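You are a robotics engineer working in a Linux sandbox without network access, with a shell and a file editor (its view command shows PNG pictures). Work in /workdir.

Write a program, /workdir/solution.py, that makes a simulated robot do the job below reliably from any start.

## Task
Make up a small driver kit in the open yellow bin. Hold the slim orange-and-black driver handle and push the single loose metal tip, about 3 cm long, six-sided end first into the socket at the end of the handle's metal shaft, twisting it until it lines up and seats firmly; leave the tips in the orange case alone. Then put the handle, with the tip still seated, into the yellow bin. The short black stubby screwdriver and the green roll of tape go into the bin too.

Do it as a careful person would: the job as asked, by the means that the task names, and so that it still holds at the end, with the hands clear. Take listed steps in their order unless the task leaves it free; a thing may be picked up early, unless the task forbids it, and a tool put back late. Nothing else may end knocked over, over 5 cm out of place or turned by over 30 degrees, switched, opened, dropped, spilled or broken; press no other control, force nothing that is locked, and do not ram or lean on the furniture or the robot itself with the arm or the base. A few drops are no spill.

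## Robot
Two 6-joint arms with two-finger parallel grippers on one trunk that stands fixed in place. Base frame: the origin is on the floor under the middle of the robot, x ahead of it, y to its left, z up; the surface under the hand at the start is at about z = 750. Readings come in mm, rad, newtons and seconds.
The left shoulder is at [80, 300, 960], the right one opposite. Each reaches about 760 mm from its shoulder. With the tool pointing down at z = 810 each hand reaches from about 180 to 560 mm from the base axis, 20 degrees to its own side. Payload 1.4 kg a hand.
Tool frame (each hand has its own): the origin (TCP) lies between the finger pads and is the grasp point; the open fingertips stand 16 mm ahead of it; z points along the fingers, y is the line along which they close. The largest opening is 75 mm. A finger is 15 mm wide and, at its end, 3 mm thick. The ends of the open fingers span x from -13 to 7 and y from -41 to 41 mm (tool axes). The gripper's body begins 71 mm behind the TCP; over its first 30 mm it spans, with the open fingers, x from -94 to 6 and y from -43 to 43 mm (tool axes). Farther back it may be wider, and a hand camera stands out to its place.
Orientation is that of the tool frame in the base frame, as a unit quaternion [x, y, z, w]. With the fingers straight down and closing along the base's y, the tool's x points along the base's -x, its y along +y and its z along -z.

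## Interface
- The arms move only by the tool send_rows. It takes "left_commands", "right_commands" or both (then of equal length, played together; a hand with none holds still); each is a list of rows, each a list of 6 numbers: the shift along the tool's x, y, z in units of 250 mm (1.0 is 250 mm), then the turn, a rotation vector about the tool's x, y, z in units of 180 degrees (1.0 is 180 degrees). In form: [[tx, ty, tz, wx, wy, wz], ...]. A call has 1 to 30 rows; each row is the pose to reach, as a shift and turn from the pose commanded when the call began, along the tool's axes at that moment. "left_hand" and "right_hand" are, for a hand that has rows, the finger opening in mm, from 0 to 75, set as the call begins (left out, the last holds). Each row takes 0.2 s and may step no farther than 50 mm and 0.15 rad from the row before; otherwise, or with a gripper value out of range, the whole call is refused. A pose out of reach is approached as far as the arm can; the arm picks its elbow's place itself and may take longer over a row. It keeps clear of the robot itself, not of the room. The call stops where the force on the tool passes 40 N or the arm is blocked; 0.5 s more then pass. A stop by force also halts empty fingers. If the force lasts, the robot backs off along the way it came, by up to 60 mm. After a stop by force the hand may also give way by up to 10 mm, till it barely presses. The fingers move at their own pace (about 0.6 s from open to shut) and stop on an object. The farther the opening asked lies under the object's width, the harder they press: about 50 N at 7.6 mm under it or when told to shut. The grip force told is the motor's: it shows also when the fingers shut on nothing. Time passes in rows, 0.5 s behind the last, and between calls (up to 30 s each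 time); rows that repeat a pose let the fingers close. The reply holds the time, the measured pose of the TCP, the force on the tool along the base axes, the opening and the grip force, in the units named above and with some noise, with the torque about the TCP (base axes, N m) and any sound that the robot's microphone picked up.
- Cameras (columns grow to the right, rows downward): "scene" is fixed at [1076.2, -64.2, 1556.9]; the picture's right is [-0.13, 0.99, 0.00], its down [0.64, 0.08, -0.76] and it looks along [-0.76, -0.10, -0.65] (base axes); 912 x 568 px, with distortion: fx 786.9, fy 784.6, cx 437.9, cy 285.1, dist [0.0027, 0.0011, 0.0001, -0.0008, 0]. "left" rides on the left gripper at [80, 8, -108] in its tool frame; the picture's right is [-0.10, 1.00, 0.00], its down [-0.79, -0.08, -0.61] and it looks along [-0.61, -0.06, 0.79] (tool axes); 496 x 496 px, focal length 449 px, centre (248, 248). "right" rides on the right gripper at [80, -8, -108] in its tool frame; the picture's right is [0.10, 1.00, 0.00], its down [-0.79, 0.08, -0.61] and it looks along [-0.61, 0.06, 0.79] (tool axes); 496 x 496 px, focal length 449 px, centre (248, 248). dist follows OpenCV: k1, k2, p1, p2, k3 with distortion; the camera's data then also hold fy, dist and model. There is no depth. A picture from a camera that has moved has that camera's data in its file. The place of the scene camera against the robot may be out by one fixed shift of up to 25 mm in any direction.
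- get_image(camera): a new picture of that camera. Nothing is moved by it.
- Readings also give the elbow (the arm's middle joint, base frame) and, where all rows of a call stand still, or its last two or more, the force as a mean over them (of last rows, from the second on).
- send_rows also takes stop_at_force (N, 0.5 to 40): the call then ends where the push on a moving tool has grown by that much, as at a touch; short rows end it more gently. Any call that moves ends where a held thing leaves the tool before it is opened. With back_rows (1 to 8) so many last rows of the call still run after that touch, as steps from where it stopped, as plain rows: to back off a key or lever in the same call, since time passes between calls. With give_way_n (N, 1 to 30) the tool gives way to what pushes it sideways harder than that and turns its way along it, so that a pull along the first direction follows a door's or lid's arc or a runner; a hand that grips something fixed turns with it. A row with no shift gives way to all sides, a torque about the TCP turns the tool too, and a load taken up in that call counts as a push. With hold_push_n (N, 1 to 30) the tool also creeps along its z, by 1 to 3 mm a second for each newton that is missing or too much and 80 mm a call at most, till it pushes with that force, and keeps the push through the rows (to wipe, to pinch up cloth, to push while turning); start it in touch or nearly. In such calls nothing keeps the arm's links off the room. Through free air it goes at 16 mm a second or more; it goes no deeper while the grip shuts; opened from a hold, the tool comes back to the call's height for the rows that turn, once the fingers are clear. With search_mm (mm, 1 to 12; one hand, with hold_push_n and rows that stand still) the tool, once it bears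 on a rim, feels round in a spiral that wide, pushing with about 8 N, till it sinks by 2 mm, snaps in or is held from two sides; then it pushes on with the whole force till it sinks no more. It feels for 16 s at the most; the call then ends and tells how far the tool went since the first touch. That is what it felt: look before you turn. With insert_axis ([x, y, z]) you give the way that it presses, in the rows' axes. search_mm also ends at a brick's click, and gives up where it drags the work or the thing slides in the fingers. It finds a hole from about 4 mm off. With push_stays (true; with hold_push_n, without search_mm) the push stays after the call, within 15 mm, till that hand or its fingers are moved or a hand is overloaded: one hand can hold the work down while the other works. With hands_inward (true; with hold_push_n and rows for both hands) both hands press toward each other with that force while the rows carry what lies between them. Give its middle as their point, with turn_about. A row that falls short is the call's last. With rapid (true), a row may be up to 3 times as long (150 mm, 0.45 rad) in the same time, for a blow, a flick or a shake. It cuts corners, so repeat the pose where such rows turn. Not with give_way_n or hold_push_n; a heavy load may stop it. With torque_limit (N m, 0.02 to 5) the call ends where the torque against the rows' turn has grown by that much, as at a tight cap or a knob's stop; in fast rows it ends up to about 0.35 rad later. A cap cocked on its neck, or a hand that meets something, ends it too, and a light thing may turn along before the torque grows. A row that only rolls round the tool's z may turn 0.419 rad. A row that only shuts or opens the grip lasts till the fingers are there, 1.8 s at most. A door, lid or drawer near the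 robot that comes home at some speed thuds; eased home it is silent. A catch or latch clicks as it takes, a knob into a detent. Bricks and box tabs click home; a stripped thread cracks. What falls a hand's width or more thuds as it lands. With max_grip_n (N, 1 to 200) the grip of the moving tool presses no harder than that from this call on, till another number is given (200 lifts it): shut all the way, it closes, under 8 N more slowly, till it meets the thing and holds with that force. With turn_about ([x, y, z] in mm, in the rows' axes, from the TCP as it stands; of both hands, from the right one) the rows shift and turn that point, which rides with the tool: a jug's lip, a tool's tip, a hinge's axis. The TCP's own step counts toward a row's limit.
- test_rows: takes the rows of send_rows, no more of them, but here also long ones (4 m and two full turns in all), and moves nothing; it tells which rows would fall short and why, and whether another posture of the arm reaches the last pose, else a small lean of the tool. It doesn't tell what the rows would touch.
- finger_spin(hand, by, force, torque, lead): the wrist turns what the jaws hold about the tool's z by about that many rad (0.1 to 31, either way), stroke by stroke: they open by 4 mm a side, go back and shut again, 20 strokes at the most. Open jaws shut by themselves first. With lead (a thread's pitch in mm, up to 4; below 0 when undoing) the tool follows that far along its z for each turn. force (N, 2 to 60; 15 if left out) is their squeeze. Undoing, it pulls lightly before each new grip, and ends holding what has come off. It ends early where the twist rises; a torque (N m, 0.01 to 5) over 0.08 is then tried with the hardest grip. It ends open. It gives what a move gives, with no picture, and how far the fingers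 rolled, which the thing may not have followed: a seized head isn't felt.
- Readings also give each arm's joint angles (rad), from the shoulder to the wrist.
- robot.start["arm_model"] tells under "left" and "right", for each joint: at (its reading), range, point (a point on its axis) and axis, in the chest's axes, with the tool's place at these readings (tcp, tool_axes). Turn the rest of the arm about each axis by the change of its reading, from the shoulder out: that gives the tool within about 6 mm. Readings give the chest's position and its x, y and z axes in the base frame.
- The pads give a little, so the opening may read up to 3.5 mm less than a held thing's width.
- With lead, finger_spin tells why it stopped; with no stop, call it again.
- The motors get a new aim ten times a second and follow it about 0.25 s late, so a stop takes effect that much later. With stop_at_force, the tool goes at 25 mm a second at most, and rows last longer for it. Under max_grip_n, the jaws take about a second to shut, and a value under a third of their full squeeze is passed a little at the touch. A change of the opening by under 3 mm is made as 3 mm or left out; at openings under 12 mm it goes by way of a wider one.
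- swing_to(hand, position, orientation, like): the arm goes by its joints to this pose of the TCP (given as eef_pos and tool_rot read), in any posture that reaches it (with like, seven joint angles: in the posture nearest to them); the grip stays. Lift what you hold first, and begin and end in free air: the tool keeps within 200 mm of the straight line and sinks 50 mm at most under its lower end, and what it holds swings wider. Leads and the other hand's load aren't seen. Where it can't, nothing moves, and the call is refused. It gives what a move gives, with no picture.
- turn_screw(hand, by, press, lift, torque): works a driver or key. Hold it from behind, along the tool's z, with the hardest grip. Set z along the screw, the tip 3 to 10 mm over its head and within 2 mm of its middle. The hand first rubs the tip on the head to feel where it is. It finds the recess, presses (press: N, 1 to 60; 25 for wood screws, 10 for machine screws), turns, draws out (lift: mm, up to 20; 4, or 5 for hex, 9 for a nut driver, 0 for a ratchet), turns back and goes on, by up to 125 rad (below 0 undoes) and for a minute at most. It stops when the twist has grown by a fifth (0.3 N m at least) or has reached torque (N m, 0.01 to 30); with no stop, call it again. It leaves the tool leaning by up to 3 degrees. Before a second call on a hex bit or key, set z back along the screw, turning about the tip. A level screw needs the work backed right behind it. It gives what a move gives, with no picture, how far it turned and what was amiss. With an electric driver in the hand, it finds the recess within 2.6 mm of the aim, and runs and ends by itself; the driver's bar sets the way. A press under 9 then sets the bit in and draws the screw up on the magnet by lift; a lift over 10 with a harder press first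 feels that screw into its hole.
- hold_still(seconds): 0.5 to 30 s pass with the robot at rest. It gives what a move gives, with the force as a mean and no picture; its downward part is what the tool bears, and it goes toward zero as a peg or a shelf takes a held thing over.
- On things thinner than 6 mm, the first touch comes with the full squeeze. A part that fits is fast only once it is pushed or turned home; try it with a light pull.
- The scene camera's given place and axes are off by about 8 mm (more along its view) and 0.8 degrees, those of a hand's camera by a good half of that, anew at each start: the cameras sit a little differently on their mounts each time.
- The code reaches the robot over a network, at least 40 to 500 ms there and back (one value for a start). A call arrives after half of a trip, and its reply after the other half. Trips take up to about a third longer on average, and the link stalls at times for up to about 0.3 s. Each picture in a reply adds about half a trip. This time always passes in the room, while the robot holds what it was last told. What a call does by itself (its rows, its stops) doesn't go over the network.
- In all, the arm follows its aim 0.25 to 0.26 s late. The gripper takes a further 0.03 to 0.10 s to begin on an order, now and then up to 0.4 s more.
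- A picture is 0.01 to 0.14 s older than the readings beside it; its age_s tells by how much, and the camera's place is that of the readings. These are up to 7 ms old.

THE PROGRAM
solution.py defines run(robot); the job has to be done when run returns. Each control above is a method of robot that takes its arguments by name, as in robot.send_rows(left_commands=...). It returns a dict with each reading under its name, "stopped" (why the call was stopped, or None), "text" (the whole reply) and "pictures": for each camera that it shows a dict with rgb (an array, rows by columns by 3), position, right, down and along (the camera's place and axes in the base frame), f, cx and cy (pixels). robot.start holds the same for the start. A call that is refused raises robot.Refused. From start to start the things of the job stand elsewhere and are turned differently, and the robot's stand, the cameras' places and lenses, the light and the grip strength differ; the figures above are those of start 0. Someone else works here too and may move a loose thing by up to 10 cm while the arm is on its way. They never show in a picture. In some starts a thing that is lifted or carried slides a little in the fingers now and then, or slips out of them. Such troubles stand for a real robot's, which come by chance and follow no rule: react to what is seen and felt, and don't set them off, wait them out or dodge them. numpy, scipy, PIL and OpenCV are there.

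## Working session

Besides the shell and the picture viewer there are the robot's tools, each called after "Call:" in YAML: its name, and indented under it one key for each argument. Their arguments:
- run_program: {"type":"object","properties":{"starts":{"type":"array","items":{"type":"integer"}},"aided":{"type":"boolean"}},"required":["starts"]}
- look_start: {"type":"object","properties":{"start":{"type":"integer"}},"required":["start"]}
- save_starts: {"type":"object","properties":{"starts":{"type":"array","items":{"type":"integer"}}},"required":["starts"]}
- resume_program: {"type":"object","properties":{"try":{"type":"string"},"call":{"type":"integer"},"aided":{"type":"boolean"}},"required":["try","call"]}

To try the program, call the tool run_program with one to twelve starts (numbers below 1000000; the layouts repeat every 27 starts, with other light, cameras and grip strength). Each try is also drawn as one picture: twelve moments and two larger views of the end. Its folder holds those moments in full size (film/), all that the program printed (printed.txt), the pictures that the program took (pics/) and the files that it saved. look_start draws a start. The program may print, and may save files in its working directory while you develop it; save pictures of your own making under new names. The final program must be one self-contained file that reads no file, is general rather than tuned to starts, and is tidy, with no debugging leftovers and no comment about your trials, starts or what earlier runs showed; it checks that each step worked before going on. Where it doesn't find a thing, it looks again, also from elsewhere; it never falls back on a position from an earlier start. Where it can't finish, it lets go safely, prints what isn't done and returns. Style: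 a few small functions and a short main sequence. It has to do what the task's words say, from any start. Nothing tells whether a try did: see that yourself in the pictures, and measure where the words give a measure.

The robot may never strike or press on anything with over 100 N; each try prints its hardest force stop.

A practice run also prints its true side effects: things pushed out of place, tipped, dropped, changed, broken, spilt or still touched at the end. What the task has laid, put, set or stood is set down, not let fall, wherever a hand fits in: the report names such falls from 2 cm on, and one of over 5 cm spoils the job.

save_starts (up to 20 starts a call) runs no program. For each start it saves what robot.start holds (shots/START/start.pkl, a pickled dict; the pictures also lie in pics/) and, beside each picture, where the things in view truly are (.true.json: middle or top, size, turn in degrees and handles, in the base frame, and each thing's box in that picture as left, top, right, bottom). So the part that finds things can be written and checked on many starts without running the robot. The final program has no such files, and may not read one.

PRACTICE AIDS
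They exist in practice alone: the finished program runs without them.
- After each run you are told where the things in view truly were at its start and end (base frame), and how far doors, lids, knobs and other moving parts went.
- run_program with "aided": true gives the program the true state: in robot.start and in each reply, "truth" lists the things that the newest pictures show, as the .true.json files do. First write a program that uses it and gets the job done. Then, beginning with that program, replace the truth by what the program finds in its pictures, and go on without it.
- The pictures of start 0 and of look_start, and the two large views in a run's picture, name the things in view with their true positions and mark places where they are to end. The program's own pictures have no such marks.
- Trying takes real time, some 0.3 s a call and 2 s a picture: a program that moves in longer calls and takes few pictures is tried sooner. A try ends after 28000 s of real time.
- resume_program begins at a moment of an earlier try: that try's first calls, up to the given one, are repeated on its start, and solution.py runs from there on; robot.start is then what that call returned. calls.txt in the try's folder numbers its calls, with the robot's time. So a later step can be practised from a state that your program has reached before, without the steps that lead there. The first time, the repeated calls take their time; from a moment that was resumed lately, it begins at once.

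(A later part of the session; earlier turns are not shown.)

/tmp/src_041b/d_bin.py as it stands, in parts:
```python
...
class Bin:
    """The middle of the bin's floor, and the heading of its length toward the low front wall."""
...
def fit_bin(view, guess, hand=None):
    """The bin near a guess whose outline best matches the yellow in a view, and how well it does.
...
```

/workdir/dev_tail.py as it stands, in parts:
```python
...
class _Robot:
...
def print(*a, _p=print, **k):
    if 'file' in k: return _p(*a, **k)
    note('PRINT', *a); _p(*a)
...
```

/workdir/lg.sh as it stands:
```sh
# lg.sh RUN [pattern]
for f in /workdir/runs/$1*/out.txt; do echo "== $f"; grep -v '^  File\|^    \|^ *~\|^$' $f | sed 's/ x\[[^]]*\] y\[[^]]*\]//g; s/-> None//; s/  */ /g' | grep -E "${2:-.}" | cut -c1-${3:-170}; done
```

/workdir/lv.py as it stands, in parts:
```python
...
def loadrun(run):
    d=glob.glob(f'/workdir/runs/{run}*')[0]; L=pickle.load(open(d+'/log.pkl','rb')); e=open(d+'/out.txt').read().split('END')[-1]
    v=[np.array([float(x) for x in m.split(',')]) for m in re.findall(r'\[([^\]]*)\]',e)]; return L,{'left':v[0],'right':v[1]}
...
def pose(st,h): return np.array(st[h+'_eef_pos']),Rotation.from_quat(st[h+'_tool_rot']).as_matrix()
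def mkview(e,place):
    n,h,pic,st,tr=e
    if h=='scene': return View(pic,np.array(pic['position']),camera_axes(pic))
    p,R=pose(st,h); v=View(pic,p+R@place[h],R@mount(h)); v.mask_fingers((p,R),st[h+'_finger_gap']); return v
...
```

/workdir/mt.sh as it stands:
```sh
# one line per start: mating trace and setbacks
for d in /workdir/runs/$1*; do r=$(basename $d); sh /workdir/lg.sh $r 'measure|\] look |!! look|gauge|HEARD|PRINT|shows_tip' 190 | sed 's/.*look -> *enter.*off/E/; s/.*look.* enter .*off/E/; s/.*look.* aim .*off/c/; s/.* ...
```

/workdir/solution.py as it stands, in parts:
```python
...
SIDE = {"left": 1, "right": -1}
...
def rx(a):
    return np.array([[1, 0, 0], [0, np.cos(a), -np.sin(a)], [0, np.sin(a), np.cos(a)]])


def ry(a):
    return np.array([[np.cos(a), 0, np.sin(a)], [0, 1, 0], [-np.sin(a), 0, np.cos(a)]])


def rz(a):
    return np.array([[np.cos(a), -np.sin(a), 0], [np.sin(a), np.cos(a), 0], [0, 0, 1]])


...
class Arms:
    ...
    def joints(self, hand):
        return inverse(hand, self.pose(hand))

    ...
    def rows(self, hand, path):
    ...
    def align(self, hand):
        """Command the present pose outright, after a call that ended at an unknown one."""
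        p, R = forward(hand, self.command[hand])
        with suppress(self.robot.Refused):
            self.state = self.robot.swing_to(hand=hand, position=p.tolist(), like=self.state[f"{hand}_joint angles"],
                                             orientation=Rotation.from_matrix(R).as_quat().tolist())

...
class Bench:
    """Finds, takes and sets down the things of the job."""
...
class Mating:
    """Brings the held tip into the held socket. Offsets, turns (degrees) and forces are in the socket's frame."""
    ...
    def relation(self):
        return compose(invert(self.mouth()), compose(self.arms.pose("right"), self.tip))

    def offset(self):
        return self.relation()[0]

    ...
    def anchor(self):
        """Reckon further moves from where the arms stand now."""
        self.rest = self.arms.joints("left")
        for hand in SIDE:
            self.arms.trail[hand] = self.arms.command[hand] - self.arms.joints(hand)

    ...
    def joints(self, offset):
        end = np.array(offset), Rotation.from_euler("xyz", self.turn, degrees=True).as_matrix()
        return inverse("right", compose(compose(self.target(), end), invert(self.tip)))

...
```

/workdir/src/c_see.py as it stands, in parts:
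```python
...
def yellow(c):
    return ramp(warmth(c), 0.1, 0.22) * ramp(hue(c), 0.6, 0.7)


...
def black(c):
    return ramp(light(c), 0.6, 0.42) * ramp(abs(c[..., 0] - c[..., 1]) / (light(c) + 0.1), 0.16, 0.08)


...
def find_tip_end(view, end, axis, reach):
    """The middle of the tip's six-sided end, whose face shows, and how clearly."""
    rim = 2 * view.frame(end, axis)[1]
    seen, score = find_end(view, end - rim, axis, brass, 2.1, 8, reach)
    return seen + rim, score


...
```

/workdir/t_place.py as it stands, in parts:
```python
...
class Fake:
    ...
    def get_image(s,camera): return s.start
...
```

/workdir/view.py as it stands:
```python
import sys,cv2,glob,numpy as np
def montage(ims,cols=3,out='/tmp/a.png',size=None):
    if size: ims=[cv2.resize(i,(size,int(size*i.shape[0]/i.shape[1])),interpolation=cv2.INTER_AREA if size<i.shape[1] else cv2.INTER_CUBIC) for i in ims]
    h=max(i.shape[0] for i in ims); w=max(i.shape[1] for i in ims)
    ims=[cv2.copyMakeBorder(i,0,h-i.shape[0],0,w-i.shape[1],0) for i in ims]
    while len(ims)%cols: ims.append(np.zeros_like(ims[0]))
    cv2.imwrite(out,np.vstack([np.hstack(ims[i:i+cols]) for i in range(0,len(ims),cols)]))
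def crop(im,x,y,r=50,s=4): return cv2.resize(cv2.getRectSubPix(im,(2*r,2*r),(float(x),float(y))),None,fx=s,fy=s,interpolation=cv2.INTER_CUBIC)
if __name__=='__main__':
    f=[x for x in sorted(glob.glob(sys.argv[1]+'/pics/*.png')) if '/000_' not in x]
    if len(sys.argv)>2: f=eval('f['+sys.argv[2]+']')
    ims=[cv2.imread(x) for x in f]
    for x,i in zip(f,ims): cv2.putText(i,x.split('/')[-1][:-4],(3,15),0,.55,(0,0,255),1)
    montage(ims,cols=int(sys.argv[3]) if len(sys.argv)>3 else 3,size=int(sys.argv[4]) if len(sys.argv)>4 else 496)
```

Call:
run_program:
  starts: [107,108,109,110,111,112]

```text
start 107: the program ran to its end; ended at 578 s after 353 calls; force stops 0; side effects: none; picture: runs/061_start107/film.png
truly, at the start (base frame, mm): bit handle middle [470.0, 150.0, 759.0], turned -90.0 degrees; parts bin middle [507.0, -278.0, 816.0], turned 91.0 degrees; insulating tape middle [374.0, -31.0, 759.0], turned -2.0 degrees; stubby screwdriver middle [420.0, 278.0, 766.0], turned -27.0 degrees; tweezers leg middle [602.0, 303.0, 754.0], turned to -0.0 degrees (shut 0.0, open 6.0); tweezers middle [608.0, 306.0, 754.0], turned 90.0 degrees; T10 star bit middle [430.0, -65.0, 752.0], turned -90.0 degrees; steel parts dish middle [680.0, 350.0, 759.0], turned 86.0 degrees; soldering iron plug middle [665.0, -420.0, 807.0], turned 90.0 degrees; bench socket switch middle [665.0, -499.0, 789.0], turned to -14.0 degrees (shut -14.0, open 14.0)
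truly, at the end (base frame, mm): bit handle middle [493.0, -300.0, 764.0], turned -89.0 degrees; parts bin middle [510.0, -275.0, 813.0], turned 90.0 degrees; insulating tape middle [585.0, -291.0, 764.0], turned 23.0 degrees; soldering iron plug middle [665.0, -420.0, 807.0], turned 90.0 degrees; bench socket switch middle [665.0, -499.0, 789.0], turned to -14.0 degrees (shut -14.0, open 14.0)
truly, parts that move: tweezers leg turns from 0 (shut) to 6 (open) degrees: -0 at the start, -0 to -0 on the way, -0 at the end; bench socket switch turns from -14 (shut) to 14 (open) degrees: -14 at the start, -14 to -14 on the way, -14 at the end; disc drive tray slides from 0 (shut) to 95 (open) mm: 0 at the start, 0 to 0 on the way, 0 at the end; disc drive eject button slides from 0 (shut) to 2 (open) mm: -0 at the start, -0 to -0 on the way, -0 at the end; bit case lid turns from 0 (shut) to 180 (open) degrees: 180 at the start, 180 to 180 on the way, 180 at the end
Setback: the bin is not where it seemed to be.
Setback: the bin is not where it seemed to be.

start 108: the program ran to its end; ended at 553 s after 292 calls; force stops 0; side effects: none; picture: runs/061_start108/film.png
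truly, at the start (base frame, mm): bit handle middle [470.0, 0.0, 759.0], turned -90.0 degrees; parts bin middle [507.0, -428.0, 816.0], turned 91.0 degrees; insulating tape middle [485.0, -86.0, 759.0], turned -180.0 degrees; stubby screwdriver middle [458.0, 200.0, 766.0], turned -57.0 degrees; T10 star bit middle [430.0, -215.0, 752.0], turned -90.0 degrees; tweezers leg middle [602.0, 153.0, 754.0], turned to -0.0 degrees (shut 0.0, open 6.0); small plastic cup middle [650.0, 380.0, 772.0], turned 90.0 degrees; tweezers middle [608.0, 156.0, 754.0], turned 90.0 degrees; steel parts dish middle [680.0, 200.0, 759.0], turned 86.0 degrees; soldering iron plug middle [665.0, -570.0, 807.0], turned 90.0 degrees; soldering iron cord middle [781.0, -377.0, 778.0]; disc drive tray middle [783.0, -404.0, 764.0], slid to 0.0 (shut 0.0, open 95.0); laptop bottom shell middle [781.0, -117.0, 775.0], turned 90.0 degrees; disc drive middle [794.0, -407.0, 765.0], turned 97.0 degrees; palm rest middle [802.0, -411.0, 756.0], turned 90.0 degrees; laptop display middle [796.0, -131.0, 758.0], turned 90.0 degrees
truly, at the end (base frame, mm): bit handle middle [491.0, -446.0, 763.0], turned -91.0 degrees; parts bin middle [508.0, -423.0, 812.0], turned 90.0 degrees; insulating tape middle [567.0, -386.0, 782.0], turned -122.0 degrees; stubby screwdriver middle [510.0, -386.0, 770.0], turned 174.0 degrees; soldering iron plug middle [665.0, -570.0, 807.0], turned 90.0 degrees
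truly, parts that move: tweezers leg turns from 0 (shut) to 6 (open) degrees: -0 at the start, -0 to -0 on the way, -0 at the end; disc drive tray slides from 0 (shut) to 95 (open) mm: 0 at the start, 0 to 0 on the way, 0 at the end; bench socket switch turns from -14 (shut) to 14 (open) degrees: -14 at the start, -14 to -14 on the way, -14 at the end; disc drive eject button slides from 0 (shut) to 2 (open) mm: -0 at the start, -0 to -0 on the way, -0 at the end; bit case lid turns from 0 (shut) to 180 (open) degrees: 180 at the start, 180 to 180 on the way, 180 at the end; multimeter dial turns from 0 (shut) to 120 (open) degrees: 0 at the start, 0 to 0 on the way, 0 at the end

start 109: the program ran to its end; ended at 676 s after 380 calls; force stops 0; side effects: none; picture: runs/061_start109/film.png
truly, at the start (base frame, mm): bit handle middle [470.0, 150.0, 759.0], turned -90.0 degrees; parts bin middle [507.0, -278.0, 816.0], turned 91.0 degrees; insulating tape middle [366.0, -22.0, 759.0], turned -26.0 degrees; stubby screwdriver middle [428.0, 233.0, 766.0], turned -57.0 degrees; tweezers leg middle [602.0, 303.0, 754.0], turned to -0.0 degrees (shut 0.0, open 6.0); tweezers middle [608.0, 306.0, 754.0], turned 90.0 degrees; T10 star bit middle [430.0, -65.0, 752.0], turned -90.0 degrees; steel parts dish middle [680.0, 350.0, 759.0], turned 86.0 degrees; soldering iron plug middle [665.0, -420.0, 807.0], turned 90.0 degrees
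truly, at the end (base frame, mm): bit handle middle [486.0, -318.0, 763.0], turned -89.0 degrees; parts bin middle [509.0, -281.0, 813.0], turned 91.0 degrees; insulating tape middle [581.0, -308.0, 764.0], turned -31.0 degrees; stubby screwdriver middle [501.0, -266.0, 771.0], turned 177.0 degrees; tweezers leg middle [602.0, 303.0, 754.0], turned to -0.0 degrees (shut 0.0, open 6.0); soldering iron plug middle [665.0, -420.0, 807.0], turned 90.0 degrees; tweezers middle [608.0, 306.0, 754.0], turned 90.0 degrees; bench socket switch middle [665.0, -499.0, 789.0], turned to -14.0 degrees (shut -14.0, open 14.0); steel parts dish middle [680.0, 350.0, 759.0], turned 86.0 degrees
truly, parts that move: tweezers leg turns from 0 (shut) to 6 (open) degrees: -0 at the start, -0 to -0 on the way, -0 at the end; disc drive eject button slides from 0 (shut) to 2 (open) mm: -0 at the start, -0 to -0 on the way, -0 at the end; bit case lid turns from 0 (shut) to 180 (open) degrees: 180 at the start, 180 to 180 on the way, 180 at the end; bench socket switch turns from -14 (shut) to 14 (open) degrees: -14 at the start, -14 to -14 on the way, -14 at the end; disc drive tray slides from 0 (shut) to 95 (open) mm: 0 at the start, 0 to 0 on the way, 0 at the end; fan rotor turns from 0 (shut) to 360 (open) degrees: 0 at the start, 0 to 0 on the way, 0 at the end
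Setback: a move was cut short: out of reach.

start 110: the program ran to its end; ended at 567 s after 335 calls; force stops 0; side effects: none; picture: runs/061_start110/film.png
truly, at the start (base frame, mm): bit handle middle [470.0, 200.0, 759.0], turned -90.0 degrees; parts bin middle [507.0, -228.0, 816.0], turned 91.0 degrees; insulating tape middle [472.0, 119.0, 759.0], turned -102.0 degrees; stubby screwdriver middle [446.0, 276.0, 766.0], turned -81.0 degrees; tweezers leg middle [602.0, 353.0, 754.0], turned to -0.0 degrees (shut 0.0, open 6.0); tweezers middle [608.0, 356.0, 754.0], turned 90.0 degrees; steel parts dish middle [680.0, 400.0, 759.0], turned 86.0 degrees; T10 star bit middle [430.0, -15.0, 752.0], turned -90.0 degrees
truly, at the end (base frame, mm): bit handle middle [485.0, -253.0, 763.0], turned -88.0 degrees; parts bin middle [509.0, -226.0, 813.0], turned 91.0 degrees; insulating tape middle [575.0, -197.0, 763.0], turned -75.0 degrees; stubby screwdriver middle [498.0, -198.0, 770.0], turned 178.0 degrees; tweezers leg middle [602.0, 353.0, 754.0], turned to -0.0 degrees (shut 0.0, open 6.0); tweezers middle [608.0, 356.0, 754.0], turned 90.0 degrees; steel parts dish middle [680.0, 400.0, 759.0], turned 86.0 degrees
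truly, parts that move: tweezers leg turns from 0 (shut) to 6 (open) degrees: -0 at the start, -0 to -0 on the way, -0 at the end; bench socket switch turns from -14 (shut) to 14 (open) degrees: -14 at the start, -14 to -14 on the way, -14 at the end; disc drive eject button slides from 0 (shut) to 2 (open) mm: -0 at the start, -0 to -0 on the way, -0 at the end; bit case lid turns from 0 (shut) to 180 (open) degrees: 180 at the start, 180 to 180 on the way, 180 at the end; disc drive tray slides from 0 (shut) to 95 (open) mm: 0 at the start, 0 to 0 on the way, 0 at the end
Setback: a move was cut short: stopped in row 4 (right hand): the held thing left the tool; the commanded pose is now the measured one.

start 111: the program ran to its end; ended at 554 s after 319 calls; force stops 0; side effects: none; picture: runs/061_start111/film.png
truly, at the start (base frame, mm): bit handle middle [420.0, 100.0, 759.0], turned -90.0 degrees; parts bin middle [457.0, -328.0, 816.0], turned 91.0 degrees; insulating tape middle [483.0, -12.0, 759.0], turned 19.0 degrees; stubby screwdriver middle [454.0, 191.0, 766.0], turned -33.0 degrees; tweezers leg middle [552.0, 253.0, 754.0], turned to -0.0 degrees (shut 0.0, open 6.0); tweezers middle [558.0, 256.0, 754.0], turned 90.0 degrees; T10 star bit middle [380.0, -115.0, 752.0], turned -90.0 degrees; steel parts dish middle [630.0, 300.0, 759.0], turned 86.0 degrees; small plastic cup middle [600.0, 480.0, 772.0], turned 90.0 degrees; foam swab middle [618.0, 534.0, 753.0], turned 1.0 degrees; modem card middle [778.0, 265.0, 754.0], turned 78.0 degrees; laptop speaker middle [783.0, 224.0, 756.0], turned 105.0 degrees; multimeter middle [662.0, 600.0, 770.0], turned 90.0 degrees; multimeter dial middle [669.0, 600.0,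 783.0], turned to 0.0 degrees (shut 0.0, open 120.0); soldering iron cord middle [731.0, -277.0, 778.0]; bit case lid middle [815.0, 247.0, 753.0], turned to 180.0 degrees (shut 0.0, open 180.0)
truly, at the end (base frame, mm): bit handle middle [438.0, -353.0, 763.0], turned -89.0 degrees; parts bin middle [459.0, -326.0, 812.0], turned 91.0 degrees; insulating tape middle [523.0, -296.0, 763.0], turned 78.0 degrees; stubby screwdriver middle [446.0, -308.0, 770.0], turned -178.0 degrees; T10 star bit middle [384.0, -353.0, 763.0], turned -89.0 degrees; soldering iron plug middle [615.0, -470.0, 807.0], turned 90.0 degrees; small plastic cup middle [600.0, 480.0, 772.0], turned 90.0 degrees; tweezers leg middle [552.0, 253.0, 754.0], turned to -0.0 degrees (shut 0.0, open 6.0); foam swab middle [618.0, 534.0, 753.0], turned 1.0 degrees; bench socket switch middle [615.0, -549.0, 789.0], turned to -14.0 degrees (shut -14.0, open 14.0); tweezers middle [558.0, 256.0, 754.0], turned 90.0 degrees; steel parts dish middle [630.0, 300.0, 759.0], turned 86.0 degrees; multimeter dial middle [669.0, 600.0, 783.0], turned to 0.0 degrees (shut 0.0, open 120.0); multimeter middle [662.0, 600.0, 770.0], turned 90.0 degrees
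truly, parts that move: tweezers leg turns from 0 (shut) to 6 (open) degrees: -0 at the start, -0 to -0 on the way, -0 at the end; multimeter dial turns from 0 (shut) to 120 (open) degrees: 0 at the start, 0 to 0 on the way, 0 at the end; bit case lid turns from 0 (shut) to 180 (open) degrees: 180 at the start, 180 to 180 on the way, 180 at the end; disc drive tray slides from 0 (shut) to 95 (open) mm: 0 at the start, 0 to 0 on the way, 0 at the end; bench socket switch turns from -14 (shut) to 14 (open) degrees: -14 at the start, -14 to -14 on the way, -14 at the end; disc drive eject button slides from 0 (shut) to 2 (open) mm: -0 at the start, -0 to -0 on the way, -0 at the end
Setback: a move was cut short: stopped in row 5 (right hand): the held thing left the tool; the commanded pose is now the measured one.

start 112: the program ran to its end; ended at 486 s after 278 calls; force stops 0; side effects: none; picture: runs/061_start112/film.png
truly, at the start (base frame, mm): bit handle middle [370.0, 0.0, 759.0], turned -90.0 degrees; parts bin middle [407.0, -428.0, 816.0], turned 91.0 degrees; insulating tape middle [475.0, -46.0, 759.0], turned 20.0 degrees; stubby screwdriver middle [384.0, 131.0, 766.0], turned -123.0 degrees; T10 star bit middle [330.0, -215.0, 752.0], turned -90.0 degrees; small plastic cup middle [550.0, 380.0, 772.0], turned 90.0 degrees; tweezers leg middle [502.0, 153.0, 754.0], turned to -0.0 degrees (shut 0.0, open 6.0); tweezers middle [508.0, 156.0, 754.0], turned 90.0 degrees; foam swab middle [568.0, 434.0, 753.0], turned 1.0 degrees; steel parts dish middle [580.0, 200.0, 759.0], turned 86.0 degrees; soldering iron cord middle [681.0, -377.0, 778.0]; multimeter middle [612.0, 500.0, 770.0], turned 90.0 degrees; soldering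 iron plug middle [565.0, -570.0, 807.0], turned 90.0 degrees; disc drive tray middle [683.0, -404.0, 764.0], slid to 0.0 (shut 0.0, open 95.0); laptop bottom shell middle [681.0, -117.0, 775.0], turned 90.0 degrees; disc drive middle [694.0, -407.0, 765.0], turned 97.0 degrees
truly, at the end (base frame, mm): bit handle middle [389.0, -458.0, 765.0], turned -89.0 degrees; parts bin middle [411.0, -428.0, 816.0], turned 91.0 degrees; insulating tape middle [480.0, -402.0, 768.0], turned 82.0 degrees; stubby screwdriver middle [385.0, -400.0, 775.0], turned -176.0 degrees; soldering iron plug middle [565.0, -570.0, 807.0], turned 90.0 degrees; bench socket switch middle [565.0, -649.0, 789.0], turned to -14.0 degrees (shut -14.0, open 14.0); tweezers leg middle [502.0, 153.0, 754.0], turned to -0.0 degrees (shut 0.0, open 6.0); tweezers middle [508.0, 156.0, 754.0], turned 90.0 degrees; soldering iron cord middle [682.0, -375.0, 786.0]; disc drive tray middle [683.0, -404.0, 764.0], slid to 0.0 (shut 0.0, open 95.0); disc drive middle [694.0, -407.0, 765.0], turned 97.0 degrees
truly, parts that move: tweezers leg turns from 0 (shut) to 6 (open) degrees: -0 at the start, -0 to -0 on the way, -0 at the end; disc drive tray slides from 0 (shut) to 95 (open) mm: 0 at the start, 0 to 0 on the way, 0 at the end; bench socket switch turns from -14 (shut) to 14 (open) degrees: -14 at the start, -14 to -14 on the way, -14 at the end; disc drive eject button slides from 0 (shut) to 2 (open) mm: -0 at the start, -0 to -0 on the way, -0 at the end; bit case lid turns from 0 (shut) to 180 (open) degrees: 180 at the start, 180 to 180 on the way, 180 at the end; multimeter dial turns from 0 (shut) to 120 (open) degrees: 0 at the start, 0 to 0 on the way, 0 at the end
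```

```bash
cd /workdir; sh mt.sh 061 900
```

```text
061_start107 M(41.2 f59.7 t20.5 -30.) M(43.1 f59.1 t20.5 -30.) P [-7.1 -1. -1.5] c [-1.8 -0.7 -1.7] c [-2.6 -0.4 -3.5] c [-0.9 -0.4 -3.3] c [-0.6 0.1 -1.7] E [1.7 0.2 -0.2] E [4.5 0.2 -0.3] g7.51 g10.46 snap g13.04 S True - !! the bin is not where it seemed to be. - !! the bin is not where it seemed to be. 

061_start108 M(40.4 f61.1 t21.7 0.) M(39.5 f62.3 t21.7 0.) P [-7.6 0.5 -2.1] c [-0.7 1.1 -2.8] c [-1. 0.4 -2.1] E [1.9 0.1 -0.3] E [4.5 0. -0.3] g7.82 g11.27 snap g13.04 S True 

061_start109 M- M- M(45.3 f59.5 t18.5 0.) M(45.2 f59.4 t18.7 0.) P [-6.2 1.4 -7.3] !! a move was cut short: out of reach. M(45.3 f62.4 t18.7 0.) M(45.3 f57.8 t18.7 0.) P [-5.6 -0.2 -7.1] P [-7.1 -1.5 -1.9] c [-1.7 0.4 -2.] c [-0.9 0. -2.1] E [1.2 -0. 0.2] E [2.5 -0. 0.4] g6.53 g9.88 snap g12.33 S True 

061_start110 M(37.8 f60.4 t18.9 -30.) M(39.8 f62. t19.1 -0.) P [-7.1 0.5 0.7] c [-2.9 -0.5 -0.9] c [-0.7 -0.5 -1.3] c [-0.5 -0.2 -1.5] E [1.5 0.1 0.1] E [4.4 -0. -0.5] g7.61 snap g12.63 S True [216] STOP stopped in row 4 (right hand): the held thing left the tool; the commanded pose is now the measured one [] [216] !! pick Failed('a move was cut short: stopped in row 4 (right hand): the held thing left the tool; the commanded pose is now the measured one') !! a move was cut short: stopped in row 4 (right hand): the held thing left the tool; the commanded pose is now the measured one. 

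061_start111 M(45.2 f57.6 t19.9 0.) M(43.5 f60.4 t19.9 0.) P [-7.7 2.2 9.2] P [-4.6 -1.5 -4.1] c [-1.4 -1.1 -2.8] c [-1.2 -0.2 -2.5] c [-1.2 -0.1 -2.3] E [1.1 0.2 0.1] E [3. -0.1 -0.3] g6.34 g9.23 snap g12.13 S True [239] STOP stopped in row 5 (right hand): the held thing left the tool; the commanded pose is now the measured one [] - !! a move was cut short: stopped in row 5 (right hand): the held thing left the tool; the commanded pose is now the measured one. 

061_start112 M(47.1 f56.4 t19.1 0.) M(46.3 f62.6 t19.1 0.) P [-8.4 1.9 -1.2] P [-6.6 0.4 -1.3] c [-2.1 -0.7 -2.4] c [-0.5 -0.8 -2.2] c [-0.2 0.7 -1.5] c [-0.4 0.6 -2.] c [-0.4 -0.4 -2.] E [1.9 0.2 -0.2] E [3.5 -0.2 -0.5] g7.21 g8.45 snap g12.76 S True 
```

View /workdir/runs/061_start107/film.png

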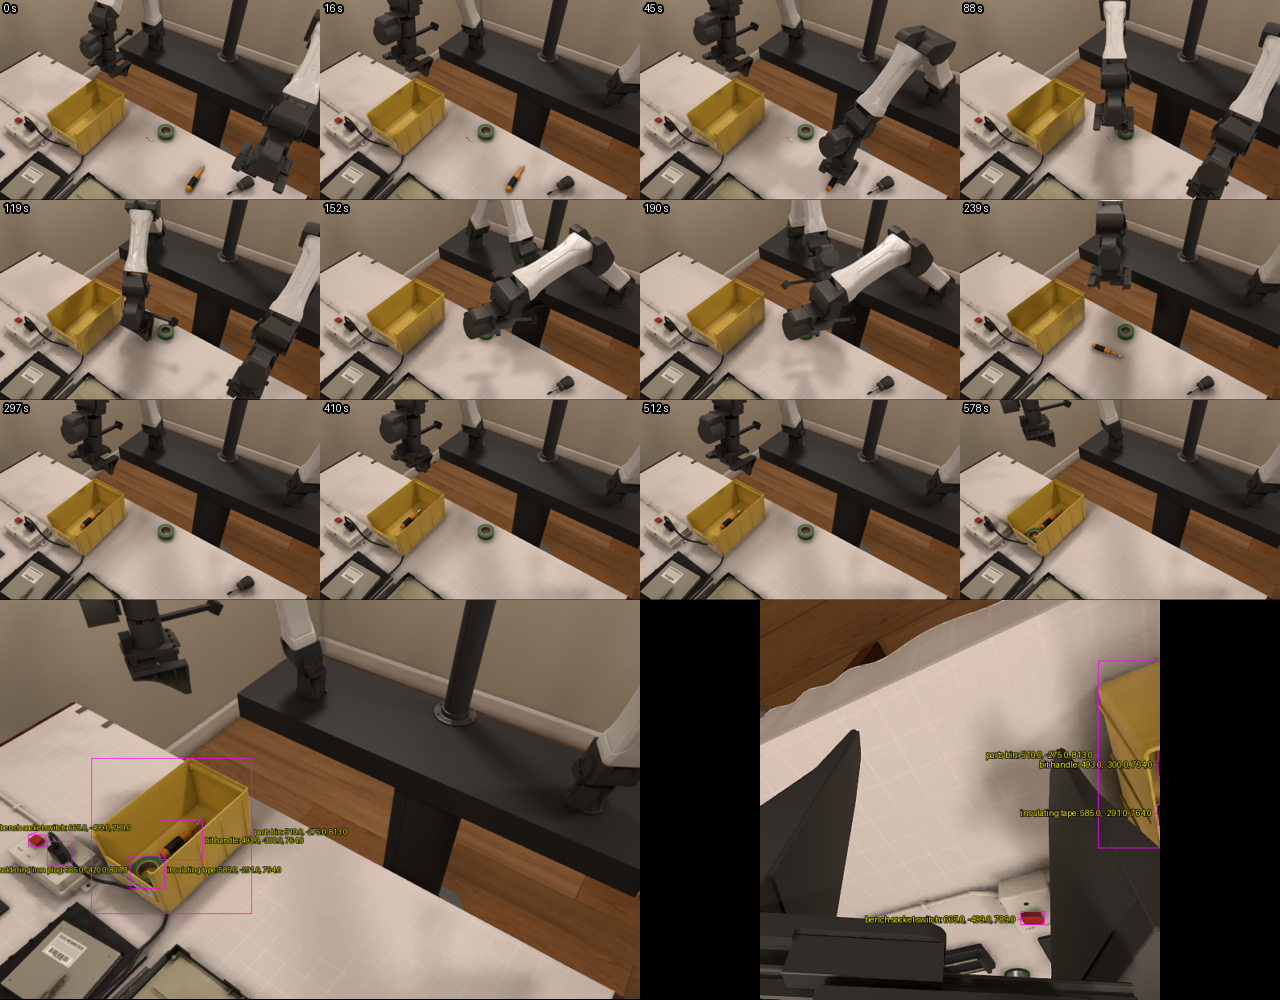

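```bash
cd /workdir; sh lg.sh 061_start107 'fit_bin|in_bin|put|PRINT|look_at_bin' 130 | tail -42
```

```text
[10] fit_bin bin[ 510. -290.] -29.6 -> (bin[ 526.3 -279.4] 0.6, 0.96) 
[10] fit_bin bin[ 510. -290.] 15.4 -> (bin[ 526. -279.4] 0.1, 0.96) 
[10] look_at_bin bin[ 526. -279.4] 0.1
 [13] fit_bin bin[ 526. -279.4] 0.1 [ 420.5 -280.1 976.3] -> (bin[ 508.7 -272.1] 1.4, 0.98) 
[13] in_bin handle -> False 
 [130] put left [478.8 -33.1 765. ] 25
[159] look_at_bin bin[ 508.7 -272.1] 1.4
 [163] fit_bin bin[ 508.7 -272.1] 1.4 [ 406.8 -273.2 977.9] -> (bin[ 508.4 -273.7] 1.1, 0.91) 
[163] put right [ 513.4 -299.6 768. ] 15
[171] look_at_bin bin[ 508.4 -273.7] 1.1
 [174] fit_bin bin[ 508.4 -273.7] 1.1 [ 405.6 -274.6 975.6] -> (bin[ 513.2 -271.5] 1.7, 0.96) 
[174] in_bin handle -> True 
[174] in_bin stubby -> False 
 [198] put left [390. 80. 765.] 25
[225] look_at_bin bin[ 513.2 -271.5] 1.7
 [229] fit_bin bin[ 513.2 -271.5] 1.7 [ 413.2 -272.7 975.8] -> (bin[ 457.4 -274.2] 1.8, 0.83) 
 [232] fit_bin bin[ 457.4 -274.2] 1.8 [ 354.8 -277.7 975.6] -> (bin[ 513. -275.7] -1.4, 0.74) 
 [235] fit_bin bin[ 513. -275.7] -1.4 [ 409.4 -272.9 978.9] -> (bin[ 443.1 -273. ] 1.7, 0.85) 
 [235] !! look_at_bin Failed('the bin is not where it seemed to be')
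[235] PRINT Setback: the bin is not where it seemed to be.
[239] in_bin stubby -> False 
[239] look_at_bin bin[ 513.2 -271.5] 1.7
 [242] fit_bin bin[ 513.2 -271.5] 1.7 [ 410.1 -276.1 978.5] -> (bin[ 443. -274.2] 1.7, 0.84) 
 [245] fit_bin bin[ 443. -274.2] 1.7 [ 342. -279.1 973.6] -> (bin[ 511.4 -270.9] 0.4, 0.72) 
 [248] fit_bin bin[ 511.4 -270.9] 0.4 [ 407.6 -272.3 976.8] -> (bin[ 448.8 -272.1] 2.2, 0.83) 
 [248] !! look_at_bin Failed('the bin is not where it seemed to be')
[248] PRINT Setback: the bin is not where it seemed to be.
 [260] put right [480. -10. 765.] 25
[276] in_bin stubby -> False 
[295] look_at_bin bin[ 513.2 -271.5] 1.7
 [299] fit_bin bin[ 513.2 -271.5] 1.7 [ 410.8 -274.1 975.2] -> (bin[ 514.8 -272.4] 1.3, 0.83) 
[299] put right [ 518.9 -254.3 768. ] 15
[307] look_at_bin bin[ 514.8 -272.4] 1.3
 [310] fit_bin bin[ 514.8 -272.4] 1.3 [ 412.8 -276.5 978. ] -> (bin[ 516.7 -269.9] 0.8, 0.96) 
[310] in_bin stubby -> True 
[310] in_bin tape -> False 
[329] look_at_bin bin[ 516.7 -269.9] 0.8
 [333] fit_bin bin[ 516.7 -269.9] 0.8 [ 415.1 -271.2 973.5] -> (bin[ 515.7 -270.7] 0.7, 0.86) 
[333] put right [ 581.2 -269.9 768. ] 15
[341] look_at_bin bin[ 515.7 -270.7] 0.7
 [345] fit_bin bin[ 515.7 -270.7] 0.7 [ 416.6 -274.3 978.5] -> (bin[ 516.2 -268.4] 1.1, 0.95) 
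[345] in_bin tape -> True 
```

```bash
cd /workdir; cat > /tmp/bn.py <<'EOF'
from lv import *
L,place=loadrun(sys.argv[1]); ims=[]
log=open(glob.glob(f'runs/{sys.argv[1]}*')[0]+'/out.txt').read()
for n in map(int,sys.argv[2:]):
    e=[e for e in L if e[0]==n][0]; v=mkview(e,place); im=np.ascontiguousarray(e[2]['rgb'][...,::-1])
    y=(yellow(v.image)*255).astype(np.uint8); im2=np.dstack([y,y,(v.open*128).astype(np.uint8)])
    ims+=[im,im2]
montage(ims,4,size=400)
EOF
PYTHONPATH=$PYTHONPATH:. python /tmp/bn.py 061_start107 229 232 299 174
```

```text
(no output)
```

View /tmp/a.png

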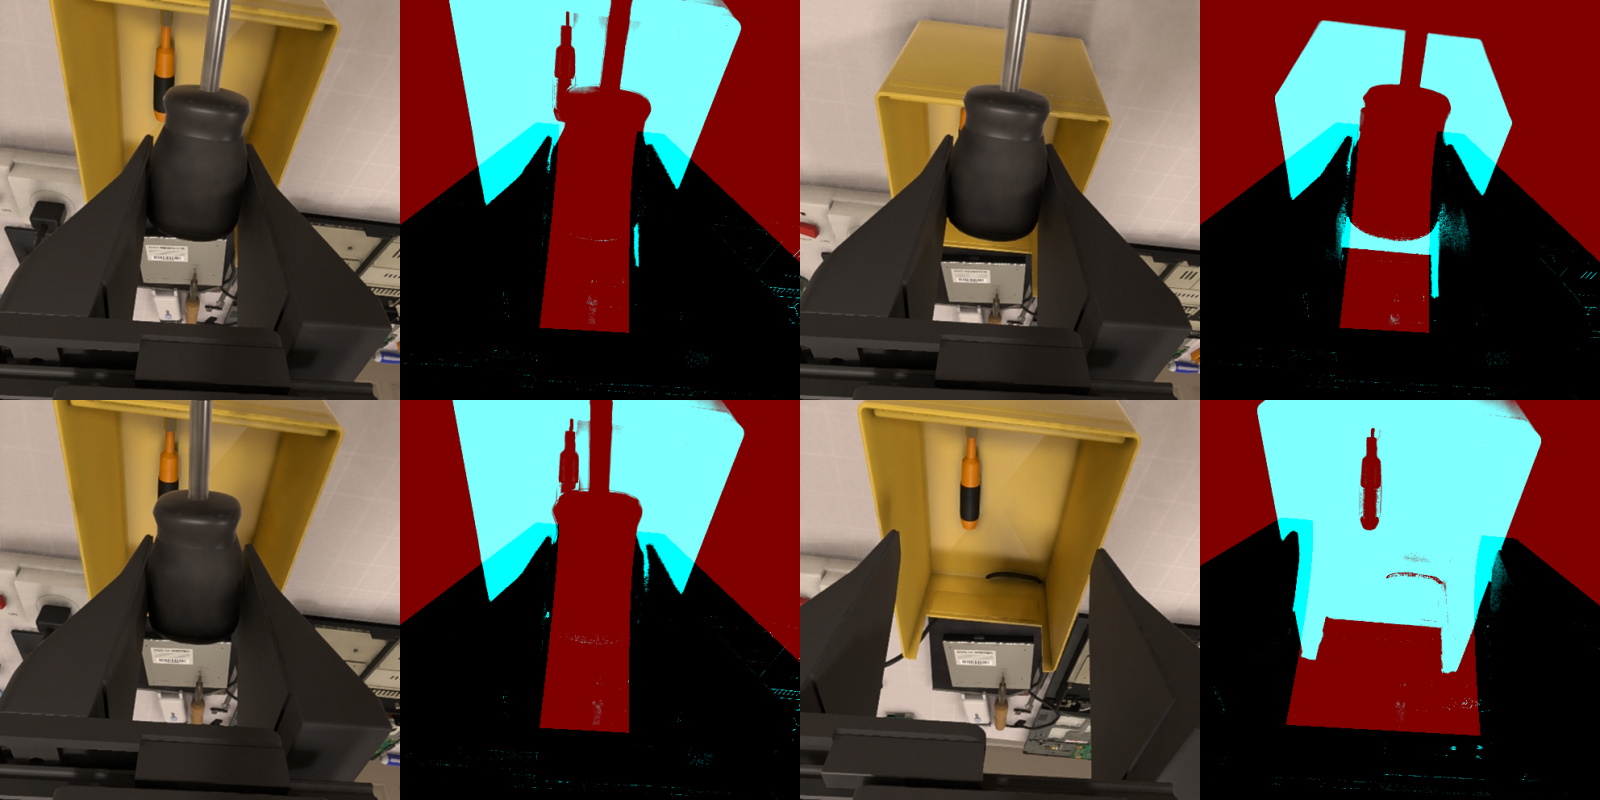

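```bash
cd /workdir; cat > /tmp/bn2.py <<'EOF'
from lv import *
for d in sorted(glob.glob('runs/061*')+glob.glob('runs/058*')):
    run=d[5:]; L,place=loadrun(run); log=open(d+'/out.txt').read(); out=[]
    fits=re.findall(r'\[(\d+)\] fit_bin bin\[ *(\S+) +(\S+) *\] (\S+) \[.*-> \(bin\[ *(\S+) +(\S+) *\] (\S+), (\S+)\)',log)
    E={e[0]:e for e in L if e[1]=='right'}
    ref=np.median([[float(x) for x in f[4:6]] for f in fits if E[int(f[0])][3]['right_finger_gap']>70],0)
    for f in fits:
        e=E[int(f[0])]
        if e[3]['right_finger_gap']>70: continue
        g=Bin(np.array([float(f[1]),float(f[2]),753]),float(f[3])); v=mkview(e,place)
        v.open*=1-black(v.image)
        b,m=fit_bin(v,g,pose(e[3],'right')[0])
        out.append(f"g{e[3]['right_finger_gap']:.0f}: {float(f[4])-ref[0]:.0f}>{b.centre[0]-ref[0]:.0f},{b.centre[1]-ref[1]:.0f} {m:.2f}")
    print(run[2:],*out,sep=' | ')
EOF
PYTHONPATH=$PYTHONPATH:. python /tmp/bn2.py
```

```text
8_start101
8_start102
8_start104
8_start105
8_start106
8_start99
1_start107
1_start108
1_start109
1_start110
1_start111
1_start112
numpy/_core/fromnumeric.py:3860: RuntimeWarning: Mean of empty slice.
  return _methods._mean(a, axis=axis, dtype=dtype,
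numpy/_core/_methods.py:144: RuntimeWarning: invalid value encountered in scalar divide
  ret = ret.dtype.type(ret / rcount)
```

```bash
cd /workdir; sed -i "s/log=open(d+'\/out.txt').read(); out/log=re.sub(' +',' ',open(d+'\/out.txt').read()); out/" /tmp/bn2.py; PYTHONPATH=$PYTHONPATH:. python /tmp/bn2.py
```

```text
8_start101 | g18: -5>-7,-3 0.93 | g35: 1>-3,-2 0.93 | g16: -2>-5,-0 0.90
8_start102 | g17: -7>-8,0 0.93 | g35: 3>1,-1 0.95 | g16: -9>-7,0 0.90
8_start104 | g17: -2>-5,-0 0.94 | g34: 2>2,-0 0.94 | g16: -5>-11,5 0.92
8_start105 | g18: -8>-8,-6 0.93 | g35: 2>0,-3 0.95 | g16: -8>-6,2 0.91
8_start106 | g18: -7>-7,-1 0.95 | g35: 1>-1,0 0.95 | g16: 0>0,1 0.89
8_start99 | g17: -6>-7,-2 0.93 | g37: 1>-0,1 0.95 | g16: -1>-1,2 0.89
1_start107 | g18: -6>-8,-3 0.94 | g35: -57>-2,-3 0.93 | g35: -2>-2,-6 0.91 | g35: -72>-1,-1 0.94 | g35: -72>-2,-2 0.94 | g35: -3>-8,-3 0.91 | g35: -66>-1,-0 0.94 | g35: 0>-1,-2 0.96 | g16: 1>1,-0 0.87
1_start108 | g18: -4>-8,-3 0.94 | g35: 2>1,-2 0.97 | g16: -4>-5,1 0.91 | g16: -8>-7,2 0.92 | g16: -8>-9,2 0.92
1_start109 | g18: -5>-3,2 0.92 | g35: 4>4,-3 0.95 | g17: 0>-0,-1 0.89
1_start110 | g17: -8>-3,-3 0.93 | g35: 4>2,-2 0.96 | g16: -3>-4,1 0.92
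1_start111 | g17: -8>-8,-3 0.94 | g35: 1>-1,-2 0.95 | g15: -6>-8,2 0.92
1_start112 | g17: -5>-8,0 0.93 | g35: -6>-8,3 0.95 | g16: -0>-1,-1 0.92
```

```bash
cd /workdir; cat > /tmp/pr.py <<'EOF'
from lv import *
for d in sorted(glob.glob('runs/'+sys.argv[1]+'*')):
    run=d[5:]; L,place=loadrun(run); log=re.sub(' +',' ',open(d+'/out.txt').read()); out=[]
    E={e[0]:e for e in L if e[1]=='right'}
    for n,ok in re.findall(r'\[(\d+)\] measure -> (\w+)',log):
        e=E[int(n)-(ok=='True')]; view=mkview(e,place); p,R=pose(e[3],'right')
        end, score = find_tip_end(view, p + R @ [19.5, 0, 14], -R[:, 0], 7); out.append(f'{n}: {(end-p)@R[:,0]:.1f} s{score:.2f}')
    print(run,*out,sep=' | ')
EOF
PYTHONPATH=$PYTHONPATH:. python /tmp/pr.py 061; sh lg.sh 061_start109 'sight_tip|touch|pick|set_gap|STOP|place|look ' 150 | sed -n '6,50p'
```

```text
061_start107 | 68: 20.5 s0.92 | 81: 20.3 s0.93
061_start108 | 69: 21.3 s0.94 | 82: 21.3 s0.92
061_start109 | 68: 15.9 s0.89 | 95: 26.5 s0.94 | 132: 18.5 s0.94 | 145: 18.5 s0.95 | 158: 18.5 s0.95 | 170: 18.5 s0.95
061_start110 | 67: 19.1 s0.92 | 78: 19.1 s0.88
061_start111 | 61: 19.5 s0.90 | 74: 19.7 s0.87
061_start112 | 58: 19.3 s0.94 | 70: 19.5 s0.94
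[53] pick right tip[432.9 -59.3] 89 s0.88 G(0,0,-5.9,0,10)
 [55] touch right [432.9 -59.3 765. ] [0.9 0.5 2.6]
 [56] sight_tip right tip[432.9 -59.3] 89 s0.88 2.60 -> tip[431.3 -57.7] 89 s0.88 
 [57] touch right [431.3 -57.7 767.6] [-1.3 -0. 0.7]
 [58] sight_tip right tip[431.3 -57.7] 89 s0.88 3.30 -> tip[431.4 -57.5] 89 s0.88 
 [59] set_gap right 0 2.9
 [60] set_gap right 22 21.8
 [62] touch right [432.3 -63.3 765. ] [0.2 1.2 2.8]
 [63] sight_tip right tip[431.4 -57.5] 99 s0.88 2.80 -> tip[434.2 -56.6] 99 s0.88 
 [64] touch right [435.2 -62.4 767.8] [-0.1 -1.1 0.2]
 [65] sight_tip right tip[434.2 -56.6] 99 s0.88 3.00 -> tip[434.5 -57. ] 99 s0.88 
 [66] set_gap right 0 200 3.0
 [68] choose_place tip right G(0,0,-5.9,0,0) right list7 -> tip[ 390. -460.] 140 s0.00 
 [72] touch right [ 394.5 -463.8 765. ] [ 0.4 0.1 -0.1]
 [74] set_gap right 16 16.1
[88] pick right tip[ 389.4 -461.3] 140 s0.87 G(0,0,-5.9,0,0)
 [89] touch right [ 393.9 -465.1 765. ] [-0.6 -0.7 0. ]
 [90] sight_tip right tip[ 389.4 -461.3] 140 s0.87 0.00 -> tip[ 389.3 -459.9] 140 s0.87 
 [91] touch right [ 393.8 -463.7 765. ] [ 0.4 -0.9 0.2]
 [92] sight_tip right tip[ 389.3 -459.9] 140 s0.87 0.20 -> tip[ 389.2 -460.3] 140 s0.87 
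 [93] set_gap right 0 200 1.3
 [95] choose_place tip right G(0,0,-5.9,0,0) right list7 -> tip[ 420. -460.] 140 s0.00 
 [98] touch right [ 424.5 -463.8 765. ] [ 1. 1.9 -0.2]
 [100] set_gap right 16 16.3
[124] pick right tip[ 416.1 -452.3] 140 s0.89 G(0,0,-5.9,0,0)
 [125] touch right [ 420.6 -456.1 765. ] [ 0.4 -0.4 0.2]
 [126] sight_tip right tip[ 416.1 -452.3] 140 s0.89 0.20 -> tip[ 415.7 -451.5] 140 s0.89 
 [127] touch right [ 420.3 -455.3 765.2] [-0.4 0.4 -0.1]
 [128] sight_tip right tip[ 415.7 -451.5] 140 s0.89 0.10 -> tip[ 415. -451.4] 140 s0.89 
 [129] set_gap right 0 200 2.9
[148] place 24 off [-24.3 1.6 0.5] False gap 2.9
[150] place 7 off [-7.6 0.6 -2.4] False gap 2.9
[152] look bring_near shift [-1.6 15.7 7.6] bend [-2.2 -2. -3.9] off [-6.2 1.4 -7.3]
[153] STOP None ['row 2 (row 2: the arm would meet the other arm; short by 9.0 mm and 0.052 rad)']
[153] !! place Failed('a move was cut short: out of reach')
[154] STOP None ['row 2 (row 2: the arm would meet the other arm; short by 3.0 mm and 0.0 rad)']
[155] STOP None ['row 1 (row 1: the arm would meet the other arm; short by 6.0 mm and 0.017 rad)']
[156] STOP None ['row 1 (row 1: the arm would meet the other arm; short by 10.0 mm and 0.017 rad)']
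[172] place 24 off [-25.5 -0.8 -2.1] False gap 2.9
[174] place 7 off [-6.6 -0.7 -2.3] False gap 2.9
[176] look bring_near shift [-0.3 18.5 5.5] bend [-1.3 -0.7 -5.3] off [-5.6 -0.2 -7.1]
[177] place 7 off [-6.7 -0.7 -1.5] False gap 2.9
[179] look bring_near shift [-0.4 18. 4.7] bend [-1.3 -0.7 -5.3] off [-7.1 -1.5 -1.9]
[182] look aim shift [-0.4 17.7 4.9] bend [-1.3 -0.7 -5.3] off [-1.7 0.4 -2. ]
[185] look aim shift [-0.4 17.6 5.2] bend [-1.3 -0.7 -5.3] off [-0.9 0. -2.1]
```

```bash
cd /workdir; grep -h 'meet\b.*->\|measure' runs/061_start109/out.txt | cut -c1-250; grep -h "other arm" runs/0[456]*/out.txt | cut -c1-150 | head -20; grep -c "other arm" runs/0[456]*/out.txt | grep -v ':0'; python lv.py 061_start109 144 152
```

```text
[68] measure  -> False None
[95] measure  -> False None
[132] measure  -> True socket [45.3 -0.1 -5.9] [59.5  0.2 -0.2] tip [18.5  0.2 14. ] [ 0.  -0.  -0.3]
[143] meet  -> [410.  40. 900.] x[0.7, -0.72, 0.0] y[-0.62, -0.6, -0.5] [408.9  39.4 898.9] x[0.7, -0.71, 0.0] y[-0.62, -0.61, -0.5]
[145] measure  -> True socket [45.2 -0.1 -5.9] [59.4  0.4 -0.4] tip [18.7  0.1 14. ] [ 0.  -0.  -0.6]
[158] measure  -> True socket [45.3 -0.1 -6.4] [62.4  0.4 -0.4] tip [18.7  0.1 14. ] [ 0.  -0.  -0.6]
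[168] meet  -> [380. -20. 900.] x[0.66, -0.75, 0.0] y[-0.56, -0.49, -0.67] [380.8 -21.6 904.3] x[0.67, -0.75, 0.02] y[-0.54, -0.5, -0.67]
[170] measure  -> True socket [45.3 -0.1 -6.4] [57.8  0.7 -0.6] tip [18.7  0.  14. ] [ 0.  -0.  -0.9]
[174] STOP None ['row 1 (row 1: the arm would meet the other arm; short by 7.0 mm and 0.0 rad)']
[177] STOP None ['row 1 (row 1: the arm would meet the other arm; short by 13.0 mm and 0.017 rad)']
[107] STOP None ['row 18 (row 18: the arm would meet the other arm; short by 21.0 mm and 0.105 rad)']
[108] STOP None ['row 1 (row 1: the arm would meet the other arm; short by 8.0 mm and 0.0 rad)']
[116] STOP None ['row 14 (row 14: the arm would meet the other arm; short by 4.0 mm and 0.052 rad)']
[117] STOP None ['row 1 (row 1: the arm would meet the other arm; short by 9.0 mm and 0.0 rad)']
[120] STOP None ['row 1 (row 1: the arm would meet the other arm; short by 11.0 mm and 0.017 rad)']
[145] STOP None ['row 5 (row 5: the arm would meet the other arm; short by 3.0 mm and 0.0 rad)']
[146] STOP None ['row 1 (row 1: the arm would meet the other arm; short by 8.0 mm and 0.0 rad)']
[149] STOP None ['row 1 (row 1: the arm would meet the other arm; short by 17.0 mm and 0.017 rad)']
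[6] STOP None ['row 4 (row 4: the arm would meet the other arm; short by 4.0 mm and 0.0 rad)']
[7] STOP None ['row 2 (row 2: the arm would meet the other arm; short by 1.0 mm and 0.07 rad)']
[153] STOP None ['row 2 (row 2: the arm would meet the other arm; short by 9.0 mm and 0.052 rad)']
[154] STOP None ['row 2 (row 2: the arm would meet the other arm; short by 3.0 mm and 0.0 rad)']
[155] STOP None ['row 1 (row 1: the arm would meet the other arm; short by 6.0 mm and 0.017 rad)']
[156] STOP None ['row 1 (row 1: the arm would meet the other arm; short by 10.0 mm and 0.017 rad)']
runs/041_start60/out.txt:2
runs/041_start64/out.txt:2
runs/041_start73/out.txt:6
runs/056_start96/out.txt:2
runs/061_start109/out.txt:4
```

View /tmp/a.png

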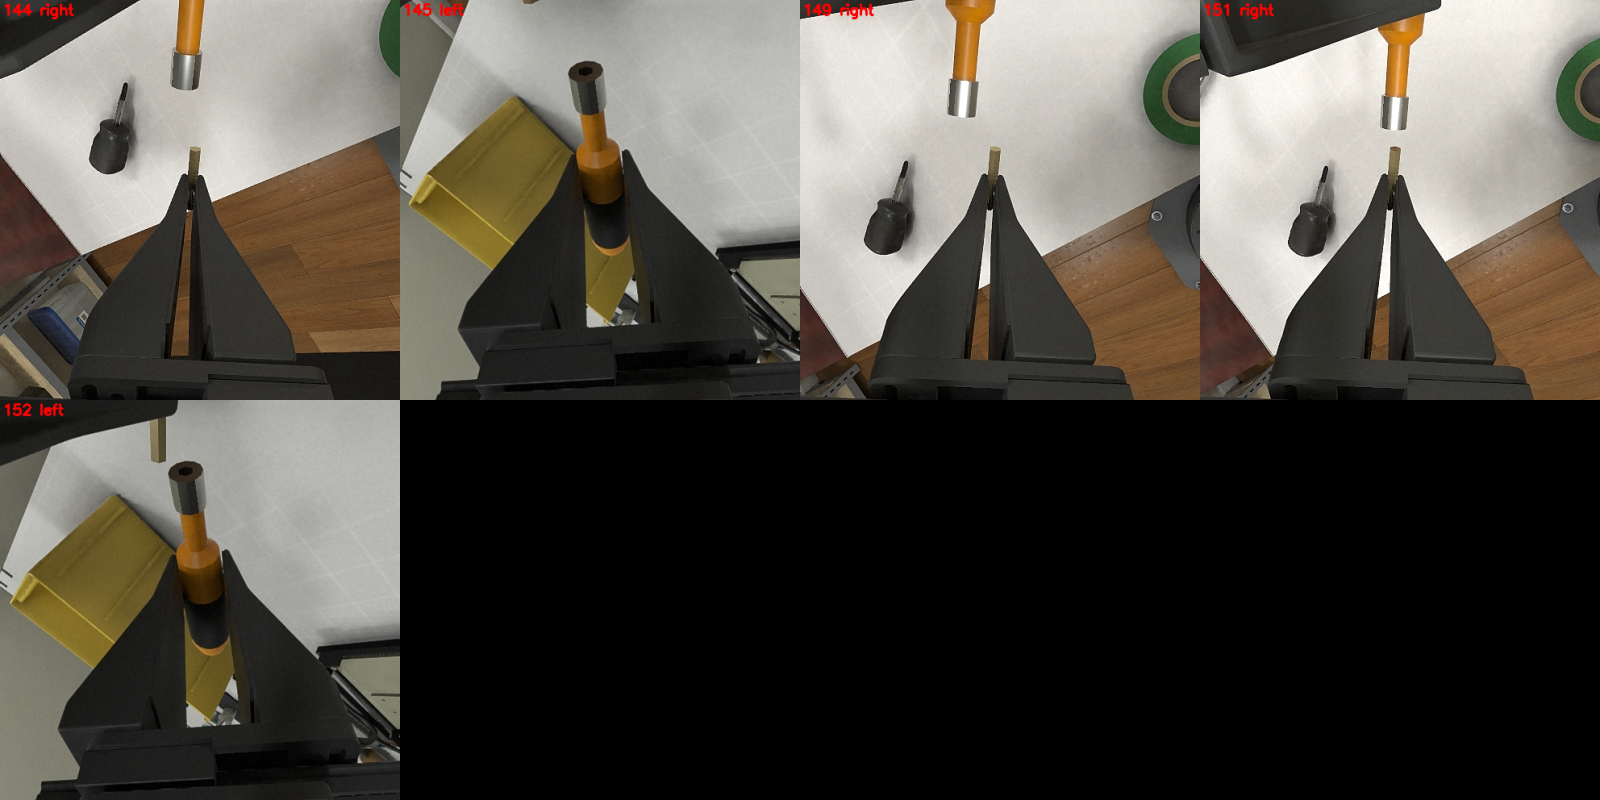

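```bash
cd /workdir; grep END runs/061_start109/out.txt; cat > exp4.py <<'EOF'

def run(robot):
    R0 = _Robot(robot); R0.start = dict(robot.start); R0.start['pictures'] = {h: robot.get_image(camera=h)['pictures'][h] for h in SIDE}
    bench = Bench(R0); arms = bench.arms
    for h in SIDE: arms.align(h)
    m = Mating(bench)
    m.tip = np.array([18.7, 0.1, 14]), np.eye(3); m.socket = np.array([45.2, -0.1, -5.9]), ry(np.radians(20)) @ rz(np.pi) @ rx(np.radians(60))
    m.anchor()
    print(m.offset(), Rotation.from_matrix(m.relation()[1]).as_euler('xyz', degrees=True))
    for tilt in (16, 0):
      for x in (-20, 0, 15, 30):
        out = []
        for twist in (12, 9, 6, 3, 0, -3, -6, -9, -12):
            m.turn = twist, tilt, 0
            t = robot.test_rows(**arms.rows('right', [m.joints([x, 0, 0])]))['text']
            out.append('X' if 'other arm' in t else 'o' if 'fall short' in t else '.')
        print(tilt, x, *out)
    m.turn = 0, 16, 0
    for z in (-16, -8, 0, 8, 16):
        print('z', z, *['X' if 'other arm' in robot.test_rows(**arms.rows('right', [m.joints([0, y, z])]))['text'] else '.' for y in (-16, -8, 0, 8, 16)])
EOF
cat src/*.py dev_tail.py exp4.py > solution.py
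```

```text
[380] END {'left': array([  78.4,    7.3, -109.1]), 'right': array([  87.9,   -4.8, -107.1])} 208
```

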